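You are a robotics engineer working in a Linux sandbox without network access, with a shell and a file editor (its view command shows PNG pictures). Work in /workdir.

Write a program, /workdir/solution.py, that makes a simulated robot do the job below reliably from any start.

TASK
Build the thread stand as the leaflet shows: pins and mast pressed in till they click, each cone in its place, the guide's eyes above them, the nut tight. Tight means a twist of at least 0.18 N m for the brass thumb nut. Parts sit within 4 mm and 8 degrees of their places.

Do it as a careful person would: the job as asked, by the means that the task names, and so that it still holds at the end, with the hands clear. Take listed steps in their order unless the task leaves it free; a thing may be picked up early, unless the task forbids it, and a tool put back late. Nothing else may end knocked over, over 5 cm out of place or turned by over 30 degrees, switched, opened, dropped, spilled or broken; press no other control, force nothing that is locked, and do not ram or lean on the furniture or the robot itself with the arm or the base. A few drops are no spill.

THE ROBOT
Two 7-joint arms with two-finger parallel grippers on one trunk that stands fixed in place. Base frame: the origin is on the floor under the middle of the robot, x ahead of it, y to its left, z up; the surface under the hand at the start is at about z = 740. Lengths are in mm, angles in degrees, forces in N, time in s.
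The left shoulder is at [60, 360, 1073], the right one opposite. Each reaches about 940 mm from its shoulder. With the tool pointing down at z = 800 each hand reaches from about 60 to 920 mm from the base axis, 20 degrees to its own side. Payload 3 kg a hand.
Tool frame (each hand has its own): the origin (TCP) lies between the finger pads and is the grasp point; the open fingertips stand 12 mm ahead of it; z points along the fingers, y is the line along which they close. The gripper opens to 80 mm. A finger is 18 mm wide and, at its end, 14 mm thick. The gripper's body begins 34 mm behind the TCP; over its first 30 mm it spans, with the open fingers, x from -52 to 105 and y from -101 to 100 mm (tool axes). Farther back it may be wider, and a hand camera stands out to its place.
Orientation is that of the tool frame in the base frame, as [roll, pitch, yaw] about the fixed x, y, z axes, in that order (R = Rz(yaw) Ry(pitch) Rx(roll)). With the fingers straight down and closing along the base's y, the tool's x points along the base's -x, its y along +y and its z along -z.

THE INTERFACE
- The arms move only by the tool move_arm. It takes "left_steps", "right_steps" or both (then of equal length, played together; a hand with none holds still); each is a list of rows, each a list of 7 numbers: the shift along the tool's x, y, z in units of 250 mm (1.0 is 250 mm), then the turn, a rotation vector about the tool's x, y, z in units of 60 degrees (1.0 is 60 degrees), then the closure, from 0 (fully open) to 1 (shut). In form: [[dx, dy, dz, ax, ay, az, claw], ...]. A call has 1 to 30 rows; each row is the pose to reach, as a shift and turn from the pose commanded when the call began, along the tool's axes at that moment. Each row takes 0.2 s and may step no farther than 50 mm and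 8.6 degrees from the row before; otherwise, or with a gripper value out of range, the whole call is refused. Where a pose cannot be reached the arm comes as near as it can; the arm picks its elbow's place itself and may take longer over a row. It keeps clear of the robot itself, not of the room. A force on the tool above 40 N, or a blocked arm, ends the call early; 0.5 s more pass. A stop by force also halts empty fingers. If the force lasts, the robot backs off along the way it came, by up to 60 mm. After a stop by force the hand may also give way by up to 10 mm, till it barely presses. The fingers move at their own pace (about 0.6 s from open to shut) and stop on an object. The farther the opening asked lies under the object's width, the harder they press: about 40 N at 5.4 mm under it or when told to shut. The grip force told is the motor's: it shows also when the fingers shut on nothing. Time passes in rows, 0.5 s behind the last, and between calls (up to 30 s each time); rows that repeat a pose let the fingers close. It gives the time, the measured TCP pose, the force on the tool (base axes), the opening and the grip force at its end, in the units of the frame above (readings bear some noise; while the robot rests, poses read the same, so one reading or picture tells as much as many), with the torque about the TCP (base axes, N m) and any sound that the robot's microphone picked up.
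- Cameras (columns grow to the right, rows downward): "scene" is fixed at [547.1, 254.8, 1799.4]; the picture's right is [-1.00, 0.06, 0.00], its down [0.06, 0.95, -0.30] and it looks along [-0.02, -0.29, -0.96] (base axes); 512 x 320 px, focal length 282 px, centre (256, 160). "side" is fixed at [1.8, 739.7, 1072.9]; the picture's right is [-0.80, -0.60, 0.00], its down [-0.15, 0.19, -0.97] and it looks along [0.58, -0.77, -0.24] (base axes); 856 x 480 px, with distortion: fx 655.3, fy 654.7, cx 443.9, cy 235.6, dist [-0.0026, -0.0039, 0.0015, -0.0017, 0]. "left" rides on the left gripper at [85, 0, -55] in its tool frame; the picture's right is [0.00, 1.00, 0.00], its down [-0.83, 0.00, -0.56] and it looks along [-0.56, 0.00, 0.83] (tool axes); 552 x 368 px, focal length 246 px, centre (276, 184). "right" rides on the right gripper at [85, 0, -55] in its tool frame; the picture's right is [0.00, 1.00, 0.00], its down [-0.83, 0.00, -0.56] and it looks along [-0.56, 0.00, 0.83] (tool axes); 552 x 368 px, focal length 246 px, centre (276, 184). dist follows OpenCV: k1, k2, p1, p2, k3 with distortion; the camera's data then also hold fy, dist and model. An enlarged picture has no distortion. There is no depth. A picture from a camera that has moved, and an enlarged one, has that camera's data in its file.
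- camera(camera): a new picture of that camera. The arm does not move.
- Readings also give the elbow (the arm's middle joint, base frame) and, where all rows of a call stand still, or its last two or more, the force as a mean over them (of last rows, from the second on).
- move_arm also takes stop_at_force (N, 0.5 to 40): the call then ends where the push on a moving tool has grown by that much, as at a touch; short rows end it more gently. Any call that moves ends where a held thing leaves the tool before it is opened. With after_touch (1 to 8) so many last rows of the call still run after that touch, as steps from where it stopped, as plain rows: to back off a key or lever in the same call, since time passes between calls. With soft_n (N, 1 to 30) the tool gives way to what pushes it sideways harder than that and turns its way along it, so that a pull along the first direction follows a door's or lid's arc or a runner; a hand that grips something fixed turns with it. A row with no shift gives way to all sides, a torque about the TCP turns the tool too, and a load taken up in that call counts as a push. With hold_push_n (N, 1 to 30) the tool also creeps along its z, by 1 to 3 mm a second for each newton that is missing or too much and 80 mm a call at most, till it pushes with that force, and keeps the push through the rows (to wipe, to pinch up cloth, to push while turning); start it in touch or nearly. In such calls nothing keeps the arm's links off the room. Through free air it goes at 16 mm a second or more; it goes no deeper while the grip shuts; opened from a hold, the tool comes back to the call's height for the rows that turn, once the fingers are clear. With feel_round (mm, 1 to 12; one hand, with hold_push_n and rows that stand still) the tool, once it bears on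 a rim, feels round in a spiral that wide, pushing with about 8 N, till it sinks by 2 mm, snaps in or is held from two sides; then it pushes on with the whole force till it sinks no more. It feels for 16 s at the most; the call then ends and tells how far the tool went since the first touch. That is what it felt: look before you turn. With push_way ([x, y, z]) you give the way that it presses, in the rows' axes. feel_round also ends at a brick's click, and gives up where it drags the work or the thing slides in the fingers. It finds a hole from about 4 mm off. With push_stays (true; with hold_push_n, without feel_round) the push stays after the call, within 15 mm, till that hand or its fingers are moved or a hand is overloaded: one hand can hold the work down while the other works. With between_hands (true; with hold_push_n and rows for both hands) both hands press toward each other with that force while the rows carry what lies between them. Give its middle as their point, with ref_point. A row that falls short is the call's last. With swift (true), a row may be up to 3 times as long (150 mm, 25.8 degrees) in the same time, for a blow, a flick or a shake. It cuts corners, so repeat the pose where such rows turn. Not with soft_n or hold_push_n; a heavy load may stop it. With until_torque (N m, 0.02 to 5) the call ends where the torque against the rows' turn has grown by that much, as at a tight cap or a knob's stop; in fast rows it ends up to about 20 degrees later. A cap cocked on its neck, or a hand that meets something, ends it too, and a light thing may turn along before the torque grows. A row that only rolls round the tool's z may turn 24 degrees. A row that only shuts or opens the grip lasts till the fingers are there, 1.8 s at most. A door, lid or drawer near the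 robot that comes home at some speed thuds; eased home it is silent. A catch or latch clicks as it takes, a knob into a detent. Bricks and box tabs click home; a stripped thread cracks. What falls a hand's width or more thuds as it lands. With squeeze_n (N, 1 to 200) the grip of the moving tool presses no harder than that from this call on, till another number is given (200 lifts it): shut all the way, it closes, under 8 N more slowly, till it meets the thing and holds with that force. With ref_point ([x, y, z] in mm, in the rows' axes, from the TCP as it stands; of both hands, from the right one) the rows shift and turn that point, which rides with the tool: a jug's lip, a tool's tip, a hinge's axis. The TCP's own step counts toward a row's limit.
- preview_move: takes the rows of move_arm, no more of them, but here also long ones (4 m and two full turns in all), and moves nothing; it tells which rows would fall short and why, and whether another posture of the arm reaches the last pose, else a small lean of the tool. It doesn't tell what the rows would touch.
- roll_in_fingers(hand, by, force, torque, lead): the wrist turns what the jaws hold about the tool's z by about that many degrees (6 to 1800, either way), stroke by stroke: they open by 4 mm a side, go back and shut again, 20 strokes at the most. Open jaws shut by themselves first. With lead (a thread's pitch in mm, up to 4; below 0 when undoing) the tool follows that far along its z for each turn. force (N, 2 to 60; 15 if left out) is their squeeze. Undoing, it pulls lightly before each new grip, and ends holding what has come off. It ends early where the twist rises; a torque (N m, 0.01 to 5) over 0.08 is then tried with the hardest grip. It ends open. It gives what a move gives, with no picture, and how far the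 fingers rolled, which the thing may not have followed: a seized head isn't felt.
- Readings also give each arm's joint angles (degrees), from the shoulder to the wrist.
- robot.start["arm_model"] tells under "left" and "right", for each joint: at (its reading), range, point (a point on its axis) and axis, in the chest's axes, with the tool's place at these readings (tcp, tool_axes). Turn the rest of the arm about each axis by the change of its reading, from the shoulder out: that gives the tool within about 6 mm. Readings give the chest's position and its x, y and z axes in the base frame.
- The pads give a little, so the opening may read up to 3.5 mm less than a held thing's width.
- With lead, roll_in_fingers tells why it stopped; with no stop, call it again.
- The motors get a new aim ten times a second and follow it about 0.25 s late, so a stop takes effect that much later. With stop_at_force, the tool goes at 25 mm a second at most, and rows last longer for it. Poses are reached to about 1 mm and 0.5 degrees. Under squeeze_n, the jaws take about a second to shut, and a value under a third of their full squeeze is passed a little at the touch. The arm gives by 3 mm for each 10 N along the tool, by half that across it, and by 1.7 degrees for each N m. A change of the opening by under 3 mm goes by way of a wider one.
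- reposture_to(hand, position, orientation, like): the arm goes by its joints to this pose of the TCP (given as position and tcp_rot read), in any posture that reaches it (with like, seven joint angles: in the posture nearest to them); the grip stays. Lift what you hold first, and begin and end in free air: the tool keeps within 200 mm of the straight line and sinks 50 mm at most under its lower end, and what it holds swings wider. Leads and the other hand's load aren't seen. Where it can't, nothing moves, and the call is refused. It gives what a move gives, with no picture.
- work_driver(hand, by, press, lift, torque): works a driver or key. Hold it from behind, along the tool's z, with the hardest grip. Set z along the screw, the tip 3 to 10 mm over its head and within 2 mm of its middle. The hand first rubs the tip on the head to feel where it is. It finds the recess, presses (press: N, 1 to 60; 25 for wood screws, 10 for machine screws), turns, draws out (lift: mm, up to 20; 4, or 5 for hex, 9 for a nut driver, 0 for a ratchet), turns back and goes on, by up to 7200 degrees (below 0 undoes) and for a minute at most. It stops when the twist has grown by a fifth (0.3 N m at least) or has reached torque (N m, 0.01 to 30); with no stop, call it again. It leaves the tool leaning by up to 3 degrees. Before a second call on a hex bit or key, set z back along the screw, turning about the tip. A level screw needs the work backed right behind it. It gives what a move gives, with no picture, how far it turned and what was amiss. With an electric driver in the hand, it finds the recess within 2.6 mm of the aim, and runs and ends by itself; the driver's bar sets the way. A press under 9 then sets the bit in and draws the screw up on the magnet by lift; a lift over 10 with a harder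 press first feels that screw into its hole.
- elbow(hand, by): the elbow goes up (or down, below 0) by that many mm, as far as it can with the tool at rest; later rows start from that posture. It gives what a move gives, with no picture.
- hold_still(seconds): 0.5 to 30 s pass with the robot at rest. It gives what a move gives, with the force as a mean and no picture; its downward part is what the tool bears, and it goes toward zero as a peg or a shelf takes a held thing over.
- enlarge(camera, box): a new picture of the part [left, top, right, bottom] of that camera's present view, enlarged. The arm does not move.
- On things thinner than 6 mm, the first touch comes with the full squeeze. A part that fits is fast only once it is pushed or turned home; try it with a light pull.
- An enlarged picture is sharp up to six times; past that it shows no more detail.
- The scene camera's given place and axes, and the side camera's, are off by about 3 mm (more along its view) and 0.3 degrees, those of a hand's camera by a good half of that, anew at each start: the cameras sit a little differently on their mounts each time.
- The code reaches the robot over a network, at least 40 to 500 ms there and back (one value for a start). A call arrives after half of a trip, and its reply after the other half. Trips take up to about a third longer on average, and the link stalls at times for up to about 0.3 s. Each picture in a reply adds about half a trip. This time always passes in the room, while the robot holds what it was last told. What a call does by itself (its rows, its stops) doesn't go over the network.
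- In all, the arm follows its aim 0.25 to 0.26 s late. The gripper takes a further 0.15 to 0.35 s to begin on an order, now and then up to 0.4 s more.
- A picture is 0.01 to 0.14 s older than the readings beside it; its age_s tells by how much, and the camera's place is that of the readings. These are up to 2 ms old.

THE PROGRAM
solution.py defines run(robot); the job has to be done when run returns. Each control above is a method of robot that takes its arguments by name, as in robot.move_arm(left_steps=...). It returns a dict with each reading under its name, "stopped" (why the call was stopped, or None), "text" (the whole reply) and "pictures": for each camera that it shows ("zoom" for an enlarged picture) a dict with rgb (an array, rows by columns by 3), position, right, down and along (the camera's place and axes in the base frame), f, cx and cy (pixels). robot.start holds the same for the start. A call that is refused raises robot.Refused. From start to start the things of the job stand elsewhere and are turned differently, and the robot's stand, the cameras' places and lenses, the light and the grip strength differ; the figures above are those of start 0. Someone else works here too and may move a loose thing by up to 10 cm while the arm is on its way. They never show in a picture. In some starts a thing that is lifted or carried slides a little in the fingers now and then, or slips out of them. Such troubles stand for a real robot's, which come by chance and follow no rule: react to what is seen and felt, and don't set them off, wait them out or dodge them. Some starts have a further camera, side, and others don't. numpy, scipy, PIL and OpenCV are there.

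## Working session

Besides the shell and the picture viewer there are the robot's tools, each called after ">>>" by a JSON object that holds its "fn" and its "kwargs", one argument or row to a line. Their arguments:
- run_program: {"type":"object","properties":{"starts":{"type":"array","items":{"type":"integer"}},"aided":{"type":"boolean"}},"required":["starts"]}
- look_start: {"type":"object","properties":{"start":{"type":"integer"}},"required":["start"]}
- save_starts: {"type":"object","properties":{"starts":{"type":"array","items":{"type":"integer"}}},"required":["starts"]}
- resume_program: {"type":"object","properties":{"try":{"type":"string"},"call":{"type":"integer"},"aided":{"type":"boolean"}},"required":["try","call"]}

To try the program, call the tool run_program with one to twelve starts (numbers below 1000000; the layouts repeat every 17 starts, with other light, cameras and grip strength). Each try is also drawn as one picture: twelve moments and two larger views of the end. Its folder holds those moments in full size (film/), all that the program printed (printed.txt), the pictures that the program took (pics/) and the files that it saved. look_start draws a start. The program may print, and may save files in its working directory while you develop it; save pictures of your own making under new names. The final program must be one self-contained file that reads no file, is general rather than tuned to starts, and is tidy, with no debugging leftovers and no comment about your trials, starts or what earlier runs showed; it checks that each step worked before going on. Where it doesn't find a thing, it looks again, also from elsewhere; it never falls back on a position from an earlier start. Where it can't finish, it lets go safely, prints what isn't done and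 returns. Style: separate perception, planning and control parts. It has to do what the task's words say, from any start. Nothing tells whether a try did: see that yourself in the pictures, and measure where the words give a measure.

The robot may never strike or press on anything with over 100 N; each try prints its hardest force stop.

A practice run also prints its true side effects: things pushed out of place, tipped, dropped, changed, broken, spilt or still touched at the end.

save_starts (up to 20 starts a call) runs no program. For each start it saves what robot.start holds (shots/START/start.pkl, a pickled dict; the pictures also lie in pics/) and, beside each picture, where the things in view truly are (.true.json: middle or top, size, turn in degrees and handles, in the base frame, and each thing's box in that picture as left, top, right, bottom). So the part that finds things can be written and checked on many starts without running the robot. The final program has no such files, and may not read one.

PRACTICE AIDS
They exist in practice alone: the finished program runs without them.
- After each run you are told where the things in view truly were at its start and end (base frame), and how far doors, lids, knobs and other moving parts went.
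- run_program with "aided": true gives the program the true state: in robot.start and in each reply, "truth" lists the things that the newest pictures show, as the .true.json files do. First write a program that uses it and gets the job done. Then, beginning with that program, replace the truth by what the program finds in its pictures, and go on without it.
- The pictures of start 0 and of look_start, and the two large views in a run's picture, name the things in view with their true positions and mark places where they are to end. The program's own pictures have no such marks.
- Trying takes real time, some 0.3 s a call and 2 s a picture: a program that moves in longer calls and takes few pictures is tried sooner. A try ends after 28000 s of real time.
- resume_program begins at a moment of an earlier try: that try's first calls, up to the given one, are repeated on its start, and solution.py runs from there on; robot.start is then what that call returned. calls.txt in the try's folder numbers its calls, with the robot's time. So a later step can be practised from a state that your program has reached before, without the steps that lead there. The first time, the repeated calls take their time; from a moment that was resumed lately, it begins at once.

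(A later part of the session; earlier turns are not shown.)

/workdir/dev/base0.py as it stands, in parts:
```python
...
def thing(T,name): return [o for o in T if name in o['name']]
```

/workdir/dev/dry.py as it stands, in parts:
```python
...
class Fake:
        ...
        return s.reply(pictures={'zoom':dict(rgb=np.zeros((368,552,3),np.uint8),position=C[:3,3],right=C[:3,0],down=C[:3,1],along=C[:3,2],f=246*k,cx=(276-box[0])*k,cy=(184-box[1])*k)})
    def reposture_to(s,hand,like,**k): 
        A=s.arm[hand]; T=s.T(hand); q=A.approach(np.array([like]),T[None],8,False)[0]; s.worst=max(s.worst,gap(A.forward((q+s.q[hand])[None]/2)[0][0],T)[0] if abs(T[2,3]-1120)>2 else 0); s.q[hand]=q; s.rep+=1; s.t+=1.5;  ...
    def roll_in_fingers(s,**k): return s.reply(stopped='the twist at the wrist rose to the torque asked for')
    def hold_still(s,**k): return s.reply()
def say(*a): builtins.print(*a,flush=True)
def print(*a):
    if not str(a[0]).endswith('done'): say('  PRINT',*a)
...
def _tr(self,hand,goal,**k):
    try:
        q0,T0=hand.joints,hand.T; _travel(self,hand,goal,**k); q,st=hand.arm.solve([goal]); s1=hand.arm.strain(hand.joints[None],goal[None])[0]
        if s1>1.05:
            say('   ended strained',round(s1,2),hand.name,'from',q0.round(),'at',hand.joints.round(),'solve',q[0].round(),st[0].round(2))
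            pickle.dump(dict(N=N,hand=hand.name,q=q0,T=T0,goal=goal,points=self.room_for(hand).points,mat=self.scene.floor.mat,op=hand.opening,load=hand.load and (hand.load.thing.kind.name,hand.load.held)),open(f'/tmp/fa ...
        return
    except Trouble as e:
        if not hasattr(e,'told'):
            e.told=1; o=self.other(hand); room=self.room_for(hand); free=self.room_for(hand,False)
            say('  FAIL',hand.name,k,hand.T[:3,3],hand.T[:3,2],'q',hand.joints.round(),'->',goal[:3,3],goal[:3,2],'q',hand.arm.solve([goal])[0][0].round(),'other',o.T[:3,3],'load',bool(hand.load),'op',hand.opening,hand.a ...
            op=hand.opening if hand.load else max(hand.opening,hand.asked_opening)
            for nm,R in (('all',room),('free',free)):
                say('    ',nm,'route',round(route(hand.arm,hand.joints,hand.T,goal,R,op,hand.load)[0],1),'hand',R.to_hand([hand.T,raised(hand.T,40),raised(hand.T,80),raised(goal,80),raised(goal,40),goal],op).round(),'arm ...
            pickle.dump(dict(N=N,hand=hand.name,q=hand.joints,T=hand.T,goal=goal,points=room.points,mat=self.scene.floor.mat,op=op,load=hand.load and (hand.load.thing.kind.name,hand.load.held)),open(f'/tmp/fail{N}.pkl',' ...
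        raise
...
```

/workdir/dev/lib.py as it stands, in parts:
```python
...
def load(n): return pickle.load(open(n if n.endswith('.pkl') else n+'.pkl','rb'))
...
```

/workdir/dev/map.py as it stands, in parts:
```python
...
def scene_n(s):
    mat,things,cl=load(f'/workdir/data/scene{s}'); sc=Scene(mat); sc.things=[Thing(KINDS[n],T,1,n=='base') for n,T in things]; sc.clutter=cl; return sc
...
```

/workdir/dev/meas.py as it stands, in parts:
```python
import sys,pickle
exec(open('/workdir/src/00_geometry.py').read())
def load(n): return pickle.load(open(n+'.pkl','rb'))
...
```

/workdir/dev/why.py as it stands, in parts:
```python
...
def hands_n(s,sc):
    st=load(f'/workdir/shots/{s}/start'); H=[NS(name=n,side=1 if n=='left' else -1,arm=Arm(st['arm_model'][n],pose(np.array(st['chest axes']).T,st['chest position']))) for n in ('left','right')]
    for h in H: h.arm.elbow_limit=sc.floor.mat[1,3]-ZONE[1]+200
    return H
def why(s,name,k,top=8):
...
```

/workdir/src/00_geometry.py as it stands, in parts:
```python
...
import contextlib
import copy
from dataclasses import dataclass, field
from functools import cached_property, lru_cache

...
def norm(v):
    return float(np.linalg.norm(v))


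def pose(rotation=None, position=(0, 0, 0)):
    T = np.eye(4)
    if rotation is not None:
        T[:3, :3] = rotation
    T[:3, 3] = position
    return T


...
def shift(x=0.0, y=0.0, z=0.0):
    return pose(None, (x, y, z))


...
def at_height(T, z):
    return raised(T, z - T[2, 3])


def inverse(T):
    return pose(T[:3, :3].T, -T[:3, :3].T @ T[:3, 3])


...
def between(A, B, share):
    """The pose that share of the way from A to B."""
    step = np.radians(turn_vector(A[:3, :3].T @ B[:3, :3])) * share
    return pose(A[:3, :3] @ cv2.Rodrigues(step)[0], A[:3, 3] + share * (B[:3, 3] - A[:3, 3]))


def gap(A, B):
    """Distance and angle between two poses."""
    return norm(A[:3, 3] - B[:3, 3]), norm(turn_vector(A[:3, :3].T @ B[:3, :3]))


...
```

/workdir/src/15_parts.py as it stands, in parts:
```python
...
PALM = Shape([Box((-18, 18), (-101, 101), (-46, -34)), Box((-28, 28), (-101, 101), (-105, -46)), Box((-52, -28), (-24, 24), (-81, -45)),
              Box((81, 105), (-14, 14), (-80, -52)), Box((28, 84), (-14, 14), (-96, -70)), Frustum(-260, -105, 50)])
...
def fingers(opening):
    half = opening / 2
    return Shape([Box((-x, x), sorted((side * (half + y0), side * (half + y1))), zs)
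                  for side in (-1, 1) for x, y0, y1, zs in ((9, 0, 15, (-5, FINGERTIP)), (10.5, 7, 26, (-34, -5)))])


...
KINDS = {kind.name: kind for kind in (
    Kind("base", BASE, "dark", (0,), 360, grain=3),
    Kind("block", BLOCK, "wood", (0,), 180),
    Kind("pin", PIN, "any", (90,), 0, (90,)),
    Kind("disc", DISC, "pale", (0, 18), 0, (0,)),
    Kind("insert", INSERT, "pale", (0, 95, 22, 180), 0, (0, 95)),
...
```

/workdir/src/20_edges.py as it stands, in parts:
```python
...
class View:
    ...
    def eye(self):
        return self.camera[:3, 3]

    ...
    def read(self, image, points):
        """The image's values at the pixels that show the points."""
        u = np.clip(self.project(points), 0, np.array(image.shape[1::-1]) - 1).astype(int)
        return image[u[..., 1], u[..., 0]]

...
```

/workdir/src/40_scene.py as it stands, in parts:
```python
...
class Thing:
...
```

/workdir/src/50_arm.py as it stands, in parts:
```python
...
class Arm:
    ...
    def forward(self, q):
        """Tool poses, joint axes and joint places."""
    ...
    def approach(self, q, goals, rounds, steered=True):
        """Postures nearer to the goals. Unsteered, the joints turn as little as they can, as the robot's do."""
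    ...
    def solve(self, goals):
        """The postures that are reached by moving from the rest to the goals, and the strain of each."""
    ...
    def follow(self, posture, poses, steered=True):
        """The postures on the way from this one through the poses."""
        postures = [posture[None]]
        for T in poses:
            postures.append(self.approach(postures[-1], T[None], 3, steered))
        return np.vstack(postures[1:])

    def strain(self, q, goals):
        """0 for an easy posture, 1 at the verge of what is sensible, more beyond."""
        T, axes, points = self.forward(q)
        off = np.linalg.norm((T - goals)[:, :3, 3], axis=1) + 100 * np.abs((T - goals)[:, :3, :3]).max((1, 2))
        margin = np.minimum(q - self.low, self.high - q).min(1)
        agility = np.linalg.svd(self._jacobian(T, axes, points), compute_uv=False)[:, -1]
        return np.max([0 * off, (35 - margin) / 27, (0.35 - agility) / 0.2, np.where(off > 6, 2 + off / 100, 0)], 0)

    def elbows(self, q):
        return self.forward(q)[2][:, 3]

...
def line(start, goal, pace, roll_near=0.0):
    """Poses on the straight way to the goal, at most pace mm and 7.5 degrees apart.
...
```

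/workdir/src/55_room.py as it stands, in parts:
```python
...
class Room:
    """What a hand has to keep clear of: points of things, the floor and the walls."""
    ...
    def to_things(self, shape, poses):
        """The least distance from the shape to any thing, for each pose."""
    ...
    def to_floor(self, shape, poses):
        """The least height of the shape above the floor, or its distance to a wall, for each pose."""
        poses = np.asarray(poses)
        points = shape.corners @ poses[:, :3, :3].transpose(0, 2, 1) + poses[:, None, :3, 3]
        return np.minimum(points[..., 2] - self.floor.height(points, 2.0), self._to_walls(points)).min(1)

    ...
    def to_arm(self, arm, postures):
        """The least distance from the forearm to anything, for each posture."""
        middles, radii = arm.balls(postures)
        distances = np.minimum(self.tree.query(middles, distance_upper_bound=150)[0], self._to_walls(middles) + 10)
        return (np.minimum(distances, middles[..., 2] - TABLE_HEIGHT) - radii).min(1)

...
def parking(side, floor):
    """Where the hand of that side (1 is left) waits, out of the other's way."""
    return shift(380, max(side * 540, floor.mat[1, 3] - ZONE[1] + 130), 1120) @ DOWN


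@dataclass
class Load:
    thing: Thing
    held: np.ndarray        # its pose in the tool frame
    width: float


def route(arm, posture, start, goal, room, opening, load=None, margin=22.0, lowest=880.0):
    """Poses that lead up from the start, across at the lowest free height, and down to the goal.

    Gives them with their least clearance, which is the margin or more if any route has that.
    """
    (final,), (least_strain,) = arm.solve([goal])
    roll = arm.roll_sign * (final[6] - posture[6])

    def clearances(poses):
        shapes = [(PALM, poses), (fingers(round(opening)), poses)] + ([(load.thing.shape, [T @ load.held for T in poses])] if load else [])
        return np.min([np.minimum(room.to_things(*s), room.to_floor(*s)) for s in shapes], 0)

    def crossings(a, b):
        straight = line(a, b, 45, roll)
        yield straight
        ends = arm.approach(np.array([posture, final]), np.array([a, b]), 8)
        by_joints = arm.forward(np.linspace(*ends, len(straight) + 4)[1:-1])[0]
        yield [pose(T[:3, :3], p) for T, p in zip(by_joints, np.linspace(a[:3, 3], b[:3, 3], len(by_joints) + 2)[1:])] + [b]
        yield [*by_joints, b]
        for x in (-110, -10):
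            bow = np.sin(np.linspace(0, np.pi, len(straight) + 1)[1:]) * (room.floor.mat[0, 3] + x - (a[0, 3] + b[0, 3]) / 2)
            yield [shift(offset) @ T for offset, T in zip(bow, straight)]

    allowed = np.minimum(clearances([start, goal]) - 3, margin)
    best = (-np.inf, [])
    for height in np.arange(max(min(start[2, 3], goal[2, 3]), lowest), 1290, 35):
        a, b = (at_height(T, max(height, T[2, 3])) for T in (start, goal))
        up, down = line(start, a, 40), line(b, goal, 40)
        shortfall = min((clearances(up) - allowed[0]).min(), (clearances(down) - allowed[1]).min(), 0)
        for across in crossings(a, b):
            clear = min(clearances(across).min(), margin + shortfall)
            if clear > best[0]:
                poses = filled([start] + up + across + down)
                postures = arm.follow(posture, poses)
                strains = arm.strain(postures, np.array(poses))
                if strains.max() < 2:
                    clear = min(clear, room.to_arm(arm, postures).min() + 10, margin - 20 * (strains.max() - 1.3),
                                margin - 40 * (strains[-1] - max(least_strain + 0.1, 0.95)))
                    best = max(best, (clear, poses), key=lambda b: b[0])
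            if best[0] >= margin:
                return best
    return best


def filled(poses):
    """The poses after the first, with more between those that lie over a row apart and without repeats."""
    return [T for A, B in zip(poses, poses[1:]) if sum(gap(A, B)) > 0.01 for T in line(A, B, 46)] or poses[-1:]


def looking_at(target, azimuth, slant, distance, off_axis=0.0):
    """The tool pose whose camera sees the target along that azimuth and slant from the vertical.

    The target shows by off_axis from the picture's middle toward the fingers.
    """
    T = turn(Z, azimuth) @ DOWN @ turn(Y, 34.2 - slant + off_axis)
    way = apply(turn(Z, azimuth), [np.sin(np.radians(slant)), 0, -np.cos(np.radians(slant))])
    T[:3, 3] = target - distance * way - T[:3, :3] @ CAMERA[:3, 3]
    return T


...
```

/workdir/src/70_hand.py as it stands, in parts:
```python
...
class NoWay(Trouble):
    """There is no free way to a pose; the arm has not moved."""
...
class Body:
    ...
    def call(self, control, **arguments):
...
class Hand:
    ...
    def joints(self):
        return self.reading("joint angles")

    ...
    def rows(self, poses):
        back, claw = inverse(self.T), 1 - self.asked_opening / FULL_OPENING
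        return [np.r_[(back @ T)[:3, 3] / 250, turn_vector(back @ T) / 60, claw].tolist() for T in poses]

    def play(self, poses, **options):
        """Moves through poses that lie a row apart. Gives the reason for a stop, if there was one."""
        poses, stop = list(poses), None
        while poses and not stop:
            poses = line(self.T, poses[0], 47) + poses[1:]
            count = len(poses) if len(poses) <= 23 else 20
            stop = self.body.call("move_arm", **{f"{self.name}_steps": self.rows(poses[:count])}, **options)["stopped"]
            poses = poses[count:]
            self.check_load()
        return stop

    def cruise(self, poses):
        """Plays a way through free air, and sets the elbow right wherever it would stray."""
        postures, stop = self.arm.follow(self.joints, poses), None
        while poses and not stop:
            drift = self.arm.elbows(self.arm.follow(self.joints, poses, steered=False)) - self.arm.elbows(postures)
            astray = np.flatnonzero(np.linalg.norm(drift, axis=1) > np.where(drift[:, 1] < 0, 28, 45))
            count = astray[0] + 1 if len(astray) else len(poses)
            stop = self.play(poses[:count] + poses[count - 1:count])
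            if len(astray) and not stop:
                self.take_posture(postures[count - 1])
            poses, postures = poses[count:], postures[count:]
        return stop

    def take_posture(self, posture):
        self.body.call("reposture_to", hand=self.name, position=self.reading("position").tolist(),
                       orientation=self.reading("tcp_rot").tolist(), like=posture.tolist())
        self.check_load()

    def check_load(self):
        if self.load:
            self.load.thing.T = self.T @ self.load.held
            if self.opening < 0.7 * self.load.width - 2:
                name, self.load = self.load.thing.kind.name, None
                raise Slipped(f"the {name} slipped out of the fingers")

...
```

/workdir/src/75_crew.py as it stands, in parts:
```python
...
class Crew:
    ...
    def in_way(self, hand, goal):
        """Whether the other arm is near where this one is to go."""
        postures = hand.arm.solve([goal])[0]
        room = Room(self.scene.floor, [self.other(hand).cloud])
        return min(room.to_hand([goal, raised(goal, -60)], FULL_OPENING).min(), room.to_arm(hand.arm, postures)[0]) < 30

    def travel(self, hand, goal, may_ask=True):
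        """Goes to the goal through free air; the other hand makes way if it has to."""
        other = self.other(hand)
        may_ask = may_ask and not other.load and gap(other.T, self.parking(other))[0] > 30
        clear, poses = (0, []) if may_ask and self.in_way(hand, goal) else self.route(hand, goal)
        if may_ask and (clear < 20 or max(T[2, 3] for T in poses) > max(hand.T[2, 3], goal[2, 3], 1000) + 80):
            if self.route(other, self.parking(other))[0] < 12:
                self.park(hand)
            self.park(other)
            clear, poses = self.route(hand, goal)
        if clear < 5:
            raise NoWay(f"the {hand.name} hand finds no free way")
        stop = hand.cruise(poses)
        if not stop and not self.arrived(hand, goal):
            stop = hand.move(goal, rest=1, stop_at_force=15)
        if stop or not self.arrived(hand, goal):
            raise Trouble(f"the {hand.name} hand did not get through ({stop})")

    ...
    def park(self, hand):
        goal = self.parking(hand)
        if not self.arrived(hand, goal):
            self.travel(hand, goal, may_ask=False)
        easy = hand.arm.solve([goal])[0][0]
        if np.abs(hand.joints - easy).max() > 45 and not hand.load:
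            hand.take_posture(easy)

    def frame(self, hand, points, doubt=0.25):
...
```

```bash
cd /workdir; export OMP_NUM_THREADS=1 OPENBLAS_NUM_THREADS=1; cat > /tmp/a.py <<'EOF'
exec(open('/workdir/dev/why.py').read())
import inspect
src=open('/workdir/src/55_room.py').read(); a=src.index('def route('); b=src.index('def filled')
exec(src[a:b].replace("            if best[0] >= margin:","            print(int(height),round(min(clearances(across).min(), margin + shortfall)),'strain',np.round(locals().get('strains',[0])[-1],2),np.round(max(locals().get('strains',[0])),2),'arm',round(room.to_arm(arm, postures).min()) if 'postures' in locals() else '',round(best[0]),postures[-1].round() if 'postures' in locals() else '') if height<1010 else 0\n            if best[0] >= margin:"))
for N in (1,14):
    f=load(f'/tmp/fail{N}'); sc=scene_n(N); H=hands_n(N,sc); arm=H[f['hand']=='right'].arm
    room=Room(sc.floor,[f['points']]); ld=f['load'] and Load(Thing(KINDS[f['load'][0]],np.eye(4)),f['load'][1],0)
    print(N,f['T'][:3,3],f['goal'][:3,3]); print(route(arm,f['q'],f['T'],f['goal'],room,f['op'],ld)[0])
EOF
python3 /tmp/a.py
```

```text
1 [420.33 480.16 812.18] [593.26 112.09 909.67]
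880 22 strain 0.63 1.3 arm 198 22 [ 85.  42. -50. 113. 144. -10.  90.]
22.0
14 [ 695.76 -121.18  832.65] [671.91 217.03 934.92]
880 -11 strain 0.68 0.75 arm 79 -11 [-66.  69.  74. 132.  -5.  -4. 102.]
880 -18 strain 0.68 0.75 arm 79 -11 [-66.  69.  74. 132.  -5.  -4. 102.]
880 -24 strain 0.68 0.75 arm 79 -11 [-66.  69.  74. 132.  -5.  -4. 102.]
880 16 strain 0.83 2.71 arm 79 -11 [-66.  69.  73. 132.  -9.  -4. 106.]
880 15 strain 0.78 2.16 arm 79 -11 [-66.  69.  73. 132.  -8.  -4. 105.]
915 -4 strain 0.67 0.7 arm 83 -4 [-66.  69.  74. 132.  -4.  -4. 102.]
915 -6 strain 0.67 0.7 arm 83 -4 [-66.  69.  74. 132.  -4.  -4. 102.]
915 -25 strain 0.67 0.7 arm 83 -4 [-66.  69.  74. 132.  -4.  -4. 102.]
915 16 strain 0.83 2.65 arm 83 -4 [-66.  69.  73. 132.  -9.  -4. 106.]
915 16 strain 0.78 2.1 arm 83 -4 [-66.  69.  73. 132.  -8.  -4. 105.]
950 11 strain 0.57 0.67 arm 141 11 [-66.  69.  74. 132.  -1.  -4. 100.]
950 3 strain 0.57 0.67 arm 141 11 [-66.  69.  74. 132.  -1.  -4. 100.]
950 -16 strain 0.57 0.67 arm 141 11 [-66.  69.  74. 132.  -1.  -4. 100.]
950 22 strain 0.69 2.59 arm 137 11 [-66.  69.  74. 132.  -5.  -4. 103.]
950 22 strain 0.66 1.3 arm 138 22 [-66.  69.  74. 132.  -4.  -4. 102.]
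22.0
```

```bash
cd /workdir; export OMP_NUM_THREADS=1 OPENBLAS_NUM_THREADS=1; python3 - <<'EOF'
p='/workdir/src/55_room.py'; s=open(p).read()
a=s.index('def route('); b=s.index('def looking_at(')
s=s[:a]+'''@dataclass
class Route:
    clearance: float = -np.inf      # the least on the way; less is entered for awkward postures
    poses: list = ()
    postures: np.ndarray = None


def route(arm, posture, start, goal, room, opening, load=None, margin=22.0, lowest=880.0):
    """A route up from the start, across at the lowest free height, and down to the goal; with the margin if any has that."""
    (final,), (least_strain,) = arm.solve([goal])

    def clearances(poses):
        shapes = [(PALM, poses), (fingers(round(opening)), poses)] + ([(load.thing.shape, [T @ load.held for T in poses])] if load else [])
        return np.min([np.minimum(room.to_things(*s), room.to_floor(*s)) for s in shapes], 0)

    def crossings(a, b, first):
        """Poses from a to b, with rough postures where the arm is not just to follow them."""
        straight = line(a, b, 45, arm.roll_sign * (final[6] - posture[6]))
        yield straight, None
        last = arm.approach(final[None], b[None], 8)[0]
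        steps = np.linspace(first, last, 2 + max(len(straight), int(np.abs(last - first).max() / 7.5)))[1:]
        by_joints = [*arm.forward(steps[:-1])[0], b]
        yield [pose(T[:3, :3], p) for T, p in zip(by_joints, np.linspace(a[:3, 3], b[:3, 3], len(steps) + 1)[1:])], steps
        yield by_joints, steps
        for x in (-110, -10):
            bow = np.sin(np.linspace(0, np.pi, len(straight) + 1)[1:]) * (room.floor.mat[0, 3] + x - (a[0, 3] + b[0, 3]) / 2)
            yield [shift(offset) @ T for offset, T in zip(bow, straight)], None

    def ease(poses, postures):
        """What is left of the margin for the arm's links and joints."""
        strains = arm.strain(postures, np.array(poses))
        if strains.max() >= 2 or np.abs(np.diff(postures, axis=0)).max() > 40:
            return -np.inf
        return min(room.to_arm(arm, postures).min() + 10, margin - 20 * (strains.max() - 1.3),
                   margin - 40 * (strains[-1] - max(least_strain + 0.1, 0.95)), margin + 3 - np.abs(postures[-1] - final).max() / 15)

    allowed = np.minimum(clearances([start, goal]) - 3, margin)
    best = Route()
    for height in np.arange(max(min(start[2, 3], goal[2, 3]), lowest), 1290, 35):
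        a, b = (at_height(T, max(height, T[2, 3])) for T in (start, goal))
        up, down = line(start, a, 40), line(b, goal, 40)
        shortfall = min((clearances(up) - allowed[0]).min(), (clearances(down) - allowed[1]).min(), 0)
        rising = arm.follow(posture, up)
        for across, rough in crossings(a, b, rising[-1]):
            clearance = min(clearances(across).min(), margin + shortfall)
            if clearance > best.clearance + 0.5:
                crossing = arm.follow(rising[-1], across) if rough is None else arm.approach(rough, np.array(across), 5)
                poses, postures = up + across + down, np.vstack([rising, crossing, arm.follow(crossing[-1], down)])
                new = [True] + [sum(gap(A, B)) > 0.01 for A, B in zip(poses, poses[1:])]
                found = Route(min(clearance, ease(poses, postures)), list(itertools.compress(poses, new)), postures[new])
                best = max(best, found, key=lambda route: route.clearance)
            if best.clearance > margin - 1:
                return best
    return best


'''+s[b:]
open(p,'w').write(s)
p='/workdir/src/00_geometry.py'; s=open(p).read()
s=s.replace("import copy\n","import copy\nimport itertools\n")
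open(p,'w').write(s)

p='/workdir/src/70_hand.py'; s=open(p).read()
a=s.index('    def play('); b=s.index('    def check_load(')
s=s[:a]+'''    def play(self, poses, **options):
        """Moves through the poses, with a row or more for each. Gives the reason for a stop, if there was one."""
        poses, stop = list(poses), None
        while poses and not stop:
            poses = [T for A, B in zip([self.T] + poses, poses) for T in line(A, B, 47)]
            count = len(poses) if len(poses) <= 30 else 24
            stop = self.body.call("move_arm", **{f"{self.name}_steps": self.rows(poses[:count])}, **options)["stopped"]
            poses = poses[count:]
            self.check_load()
        return stop

    def cruise(self, route):
        """Goes along a route. Where rows would let the elbow or the wrist stray from it, the arm goes by its joints."""
        poses, postures, stop = route.poses, route.postures, None
        while poses and not stop:
            free = self.arm.follow(self.joints, poses, steered=False)
            drift = self.arm.elbows(free) - self.arm.elbows(postures)
            astray = (np.linalg.norm(drift, axis=1) > np.where(drift[:, 1] < 0, 28, 50)) | (np.abs(free - postures).max(1) > 25)
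            count = int(np.r_[astray, True].argmax())
            if count > 1 or count == len(poses):
                stop = self.play(poses[:count] + poses[count - 1:count])
            if count < len(poses) and not stop:
                stop = self.take_posture(poses[count], postures[count])
            poses, postures = poses[count + 1:], postures[count + 1:]
        return stop

    def take_posture(self, T, posture):
        T = inverse(self.calibration.frame) @ T
        angles = Rotation.from_matrix(T[:3, :3]).as_euler("xyz", degrees=True)
        reply = self.body.call("reposture_to", hand=self.name, position=T[:3, 3].tolist(), orientation=angles.tolist(), like=posture.tolist())
        self.check_load()
        return reply["stopped"]

'''+s[b:]
open(p,'w').write(s)

p='/workdir/src/75_crew.py'; s=open(p).read()
s=s.replace('''        clear, poses = (0, []) if may_ask and self.in_way(hand, goal) else self.route(hand, goal)
        if may_ask and (clear < 20 or max(T[2, 3] for T in poses) > max(hand.T[2, 3], goal[2, 3], 1000) + 80):
            if self.route(other, self.parking(other))[0] < 12:
                self.park(hand)
            self.park(other)
            clear, poses = self.route(hand, goal)
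        if clear < 5:
            raise NoWay(f"the {hand.name} hand finds no free way")
        stop = hand.cruise(poses)
''','''        way = Route() if may_ask and self.in_way(hand, goal) else self.route(hand, goal)
        if may_ask and (way.clearance < 20 or max(T[2, 3] for T in way.poses) > max(hand.T[2, 3], goal[2, 3], 1000) + 80):
            if self.route(other, self.parking(other)).clearance < 12:
                self.park(hand)
            self.park(other)
            way = self.route(hand, goal)
        if way.clearance < 5:
            raise NoWay(f"the {hand.name} hand finds no free way")
        stop = hand.cruise(way)
''')
s=s.replace("            hand.take_posture(easy)\n","            hand.take_posture(goal, easy)\n")
s=s.replace('''                clear, poses = self.route(hand, goal)
                if clear < 15 or hand.cruise(poses) or gap(hand.T, goal)[0] > 40:
''','''                way = self.route(hand, goal)
                if way.clearance < 15 or hand.cruise(way) or gap(hand.T, goal)[0] > 40:
''')
open(p,'w').write(s)

p='/workdir/dev/dry.py'; s=open(p).read()
a=s.index("    def reposture_to("); b=s.index("    def roll_in_fingers")
s=s[:a]+'''    def reposture_to(s,hand,like,position,orientation):
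        A=s.arm[hand]; T0=s.T(hand); T=pose(Rotation.from_euler('xyz',orientation,degrees=True).as_matrix(),position); q=A.approach(np.array([like]),T[None],8,False)[0]
        e=gap(A.forward((q+s.q[hand])[None]/2)[0][0],between(T0,T,.5)); park=gap(T,T0)[0]<6 and abs(T[2,3]-1120)<2
        if not park: s.worst=max(s.worst,e[0])
        if e[0]>15: say('   hop stray',np.round(e),hand,T[:3,3].round(),s.q[hand].round(),q.round())
        s.q[hand]=q; s.rep+=1; s.t+=1.5; return s.reply()
'''+s[b:]
s=s.replace("route(hand.arm,hand.joints,hand.T,goal,R,op,hand.load)[0]","route(hand.arm,hand.joints,hand.T,goal,R,op,hand.load).clearance")
open(p,'w').write(s)
EOF
grep -n "filled(" src/*; (timeout 570 python3 dev/dry.py -q 1 10 8 > /tmp/d1.txt 2>&1 &) ; timeout 570 python3 dev/dry.py -q 6 14 2 > /tmp/d2.txt 2>&1; sleep 5; cut -c1-220 /tmp/d1.txt /tmp/d2.txt
```

```text
== layout 1
  PRINT The thread stand is built.
   t 898 calls 461 pics 125 repostures 17 stray 11.3 wall 62
== layout 10
  PRINT The thread stand is built.
   t 844 calls 466 pics 129 repostures 15 stray 9.0 wall 51
== layout 8
   hop stray [18.  2.] right [380.  29. 930.] [ -1.   1.  48. 147. -37.  12.  63.] [-48.  -9.  98. 151. -21.   4.  53.]
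  PRINT The thread stand is built.
   t 815 calls 457 pics 125 repostures 21 stray 17.7 wall 72
== layout 6
  PRINT The thread stand is built.
   t 811 calls 439 pics 124 repostures 13 stray 7.4 wall 52
== layout 14
  PRINT The thread stand is built.
   t 878 calls 468 pics 127 repostures 18 stray 7.5 wall 46
== layout 2
   ended strained 1.09 right from [  24.   11.  -12.  132.   51.   37. -110.] at [  -6.   -1.  -13.  168.   56.   37. -161.] solve [  -5.   -1.  -15.  168.   56.   37. -160.] 1.09
  PRINT The thread stand is built.
   t 859 calls 453 pics 123 repostures 17 stray 8.2 wall 70
```

```bash
cd /workdir && cat build.sh && wc -l src/* && ls runs | tail -12
```

```text
#!/bin/bash
# usage: build.sh [extra files appended]  -> solution.py
cd /workdir
cat src/*.py "$@" > solution.py
python3 -c "import ast;ast.parse(open('solution.py').read())" && wc -l solution.py
   229 src/00_geometry.py
    43 src/10_shape.py
   116 src/15_parts.py
   239 src/20_edges.py
    74 src/30_mat.py
   157 src/35_search.py
   121 src/40_scene.py
    87 src/45_closeups.py
   128 src/50_arm.py
   192 src/55_room.py
   223 src/60_grasps.py
   164 src/70_hand.py
   118 src/75_crew.py
    85 src/80_finder.py
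   306 src/85_handling.py
   130 src/90_job.py
  2412 total
020_start18
020_start19
020_start22
020_start25
020_start26
020_start27
020_start31
020_start33
021_start35
021_start36
021_start39
021_start44
```

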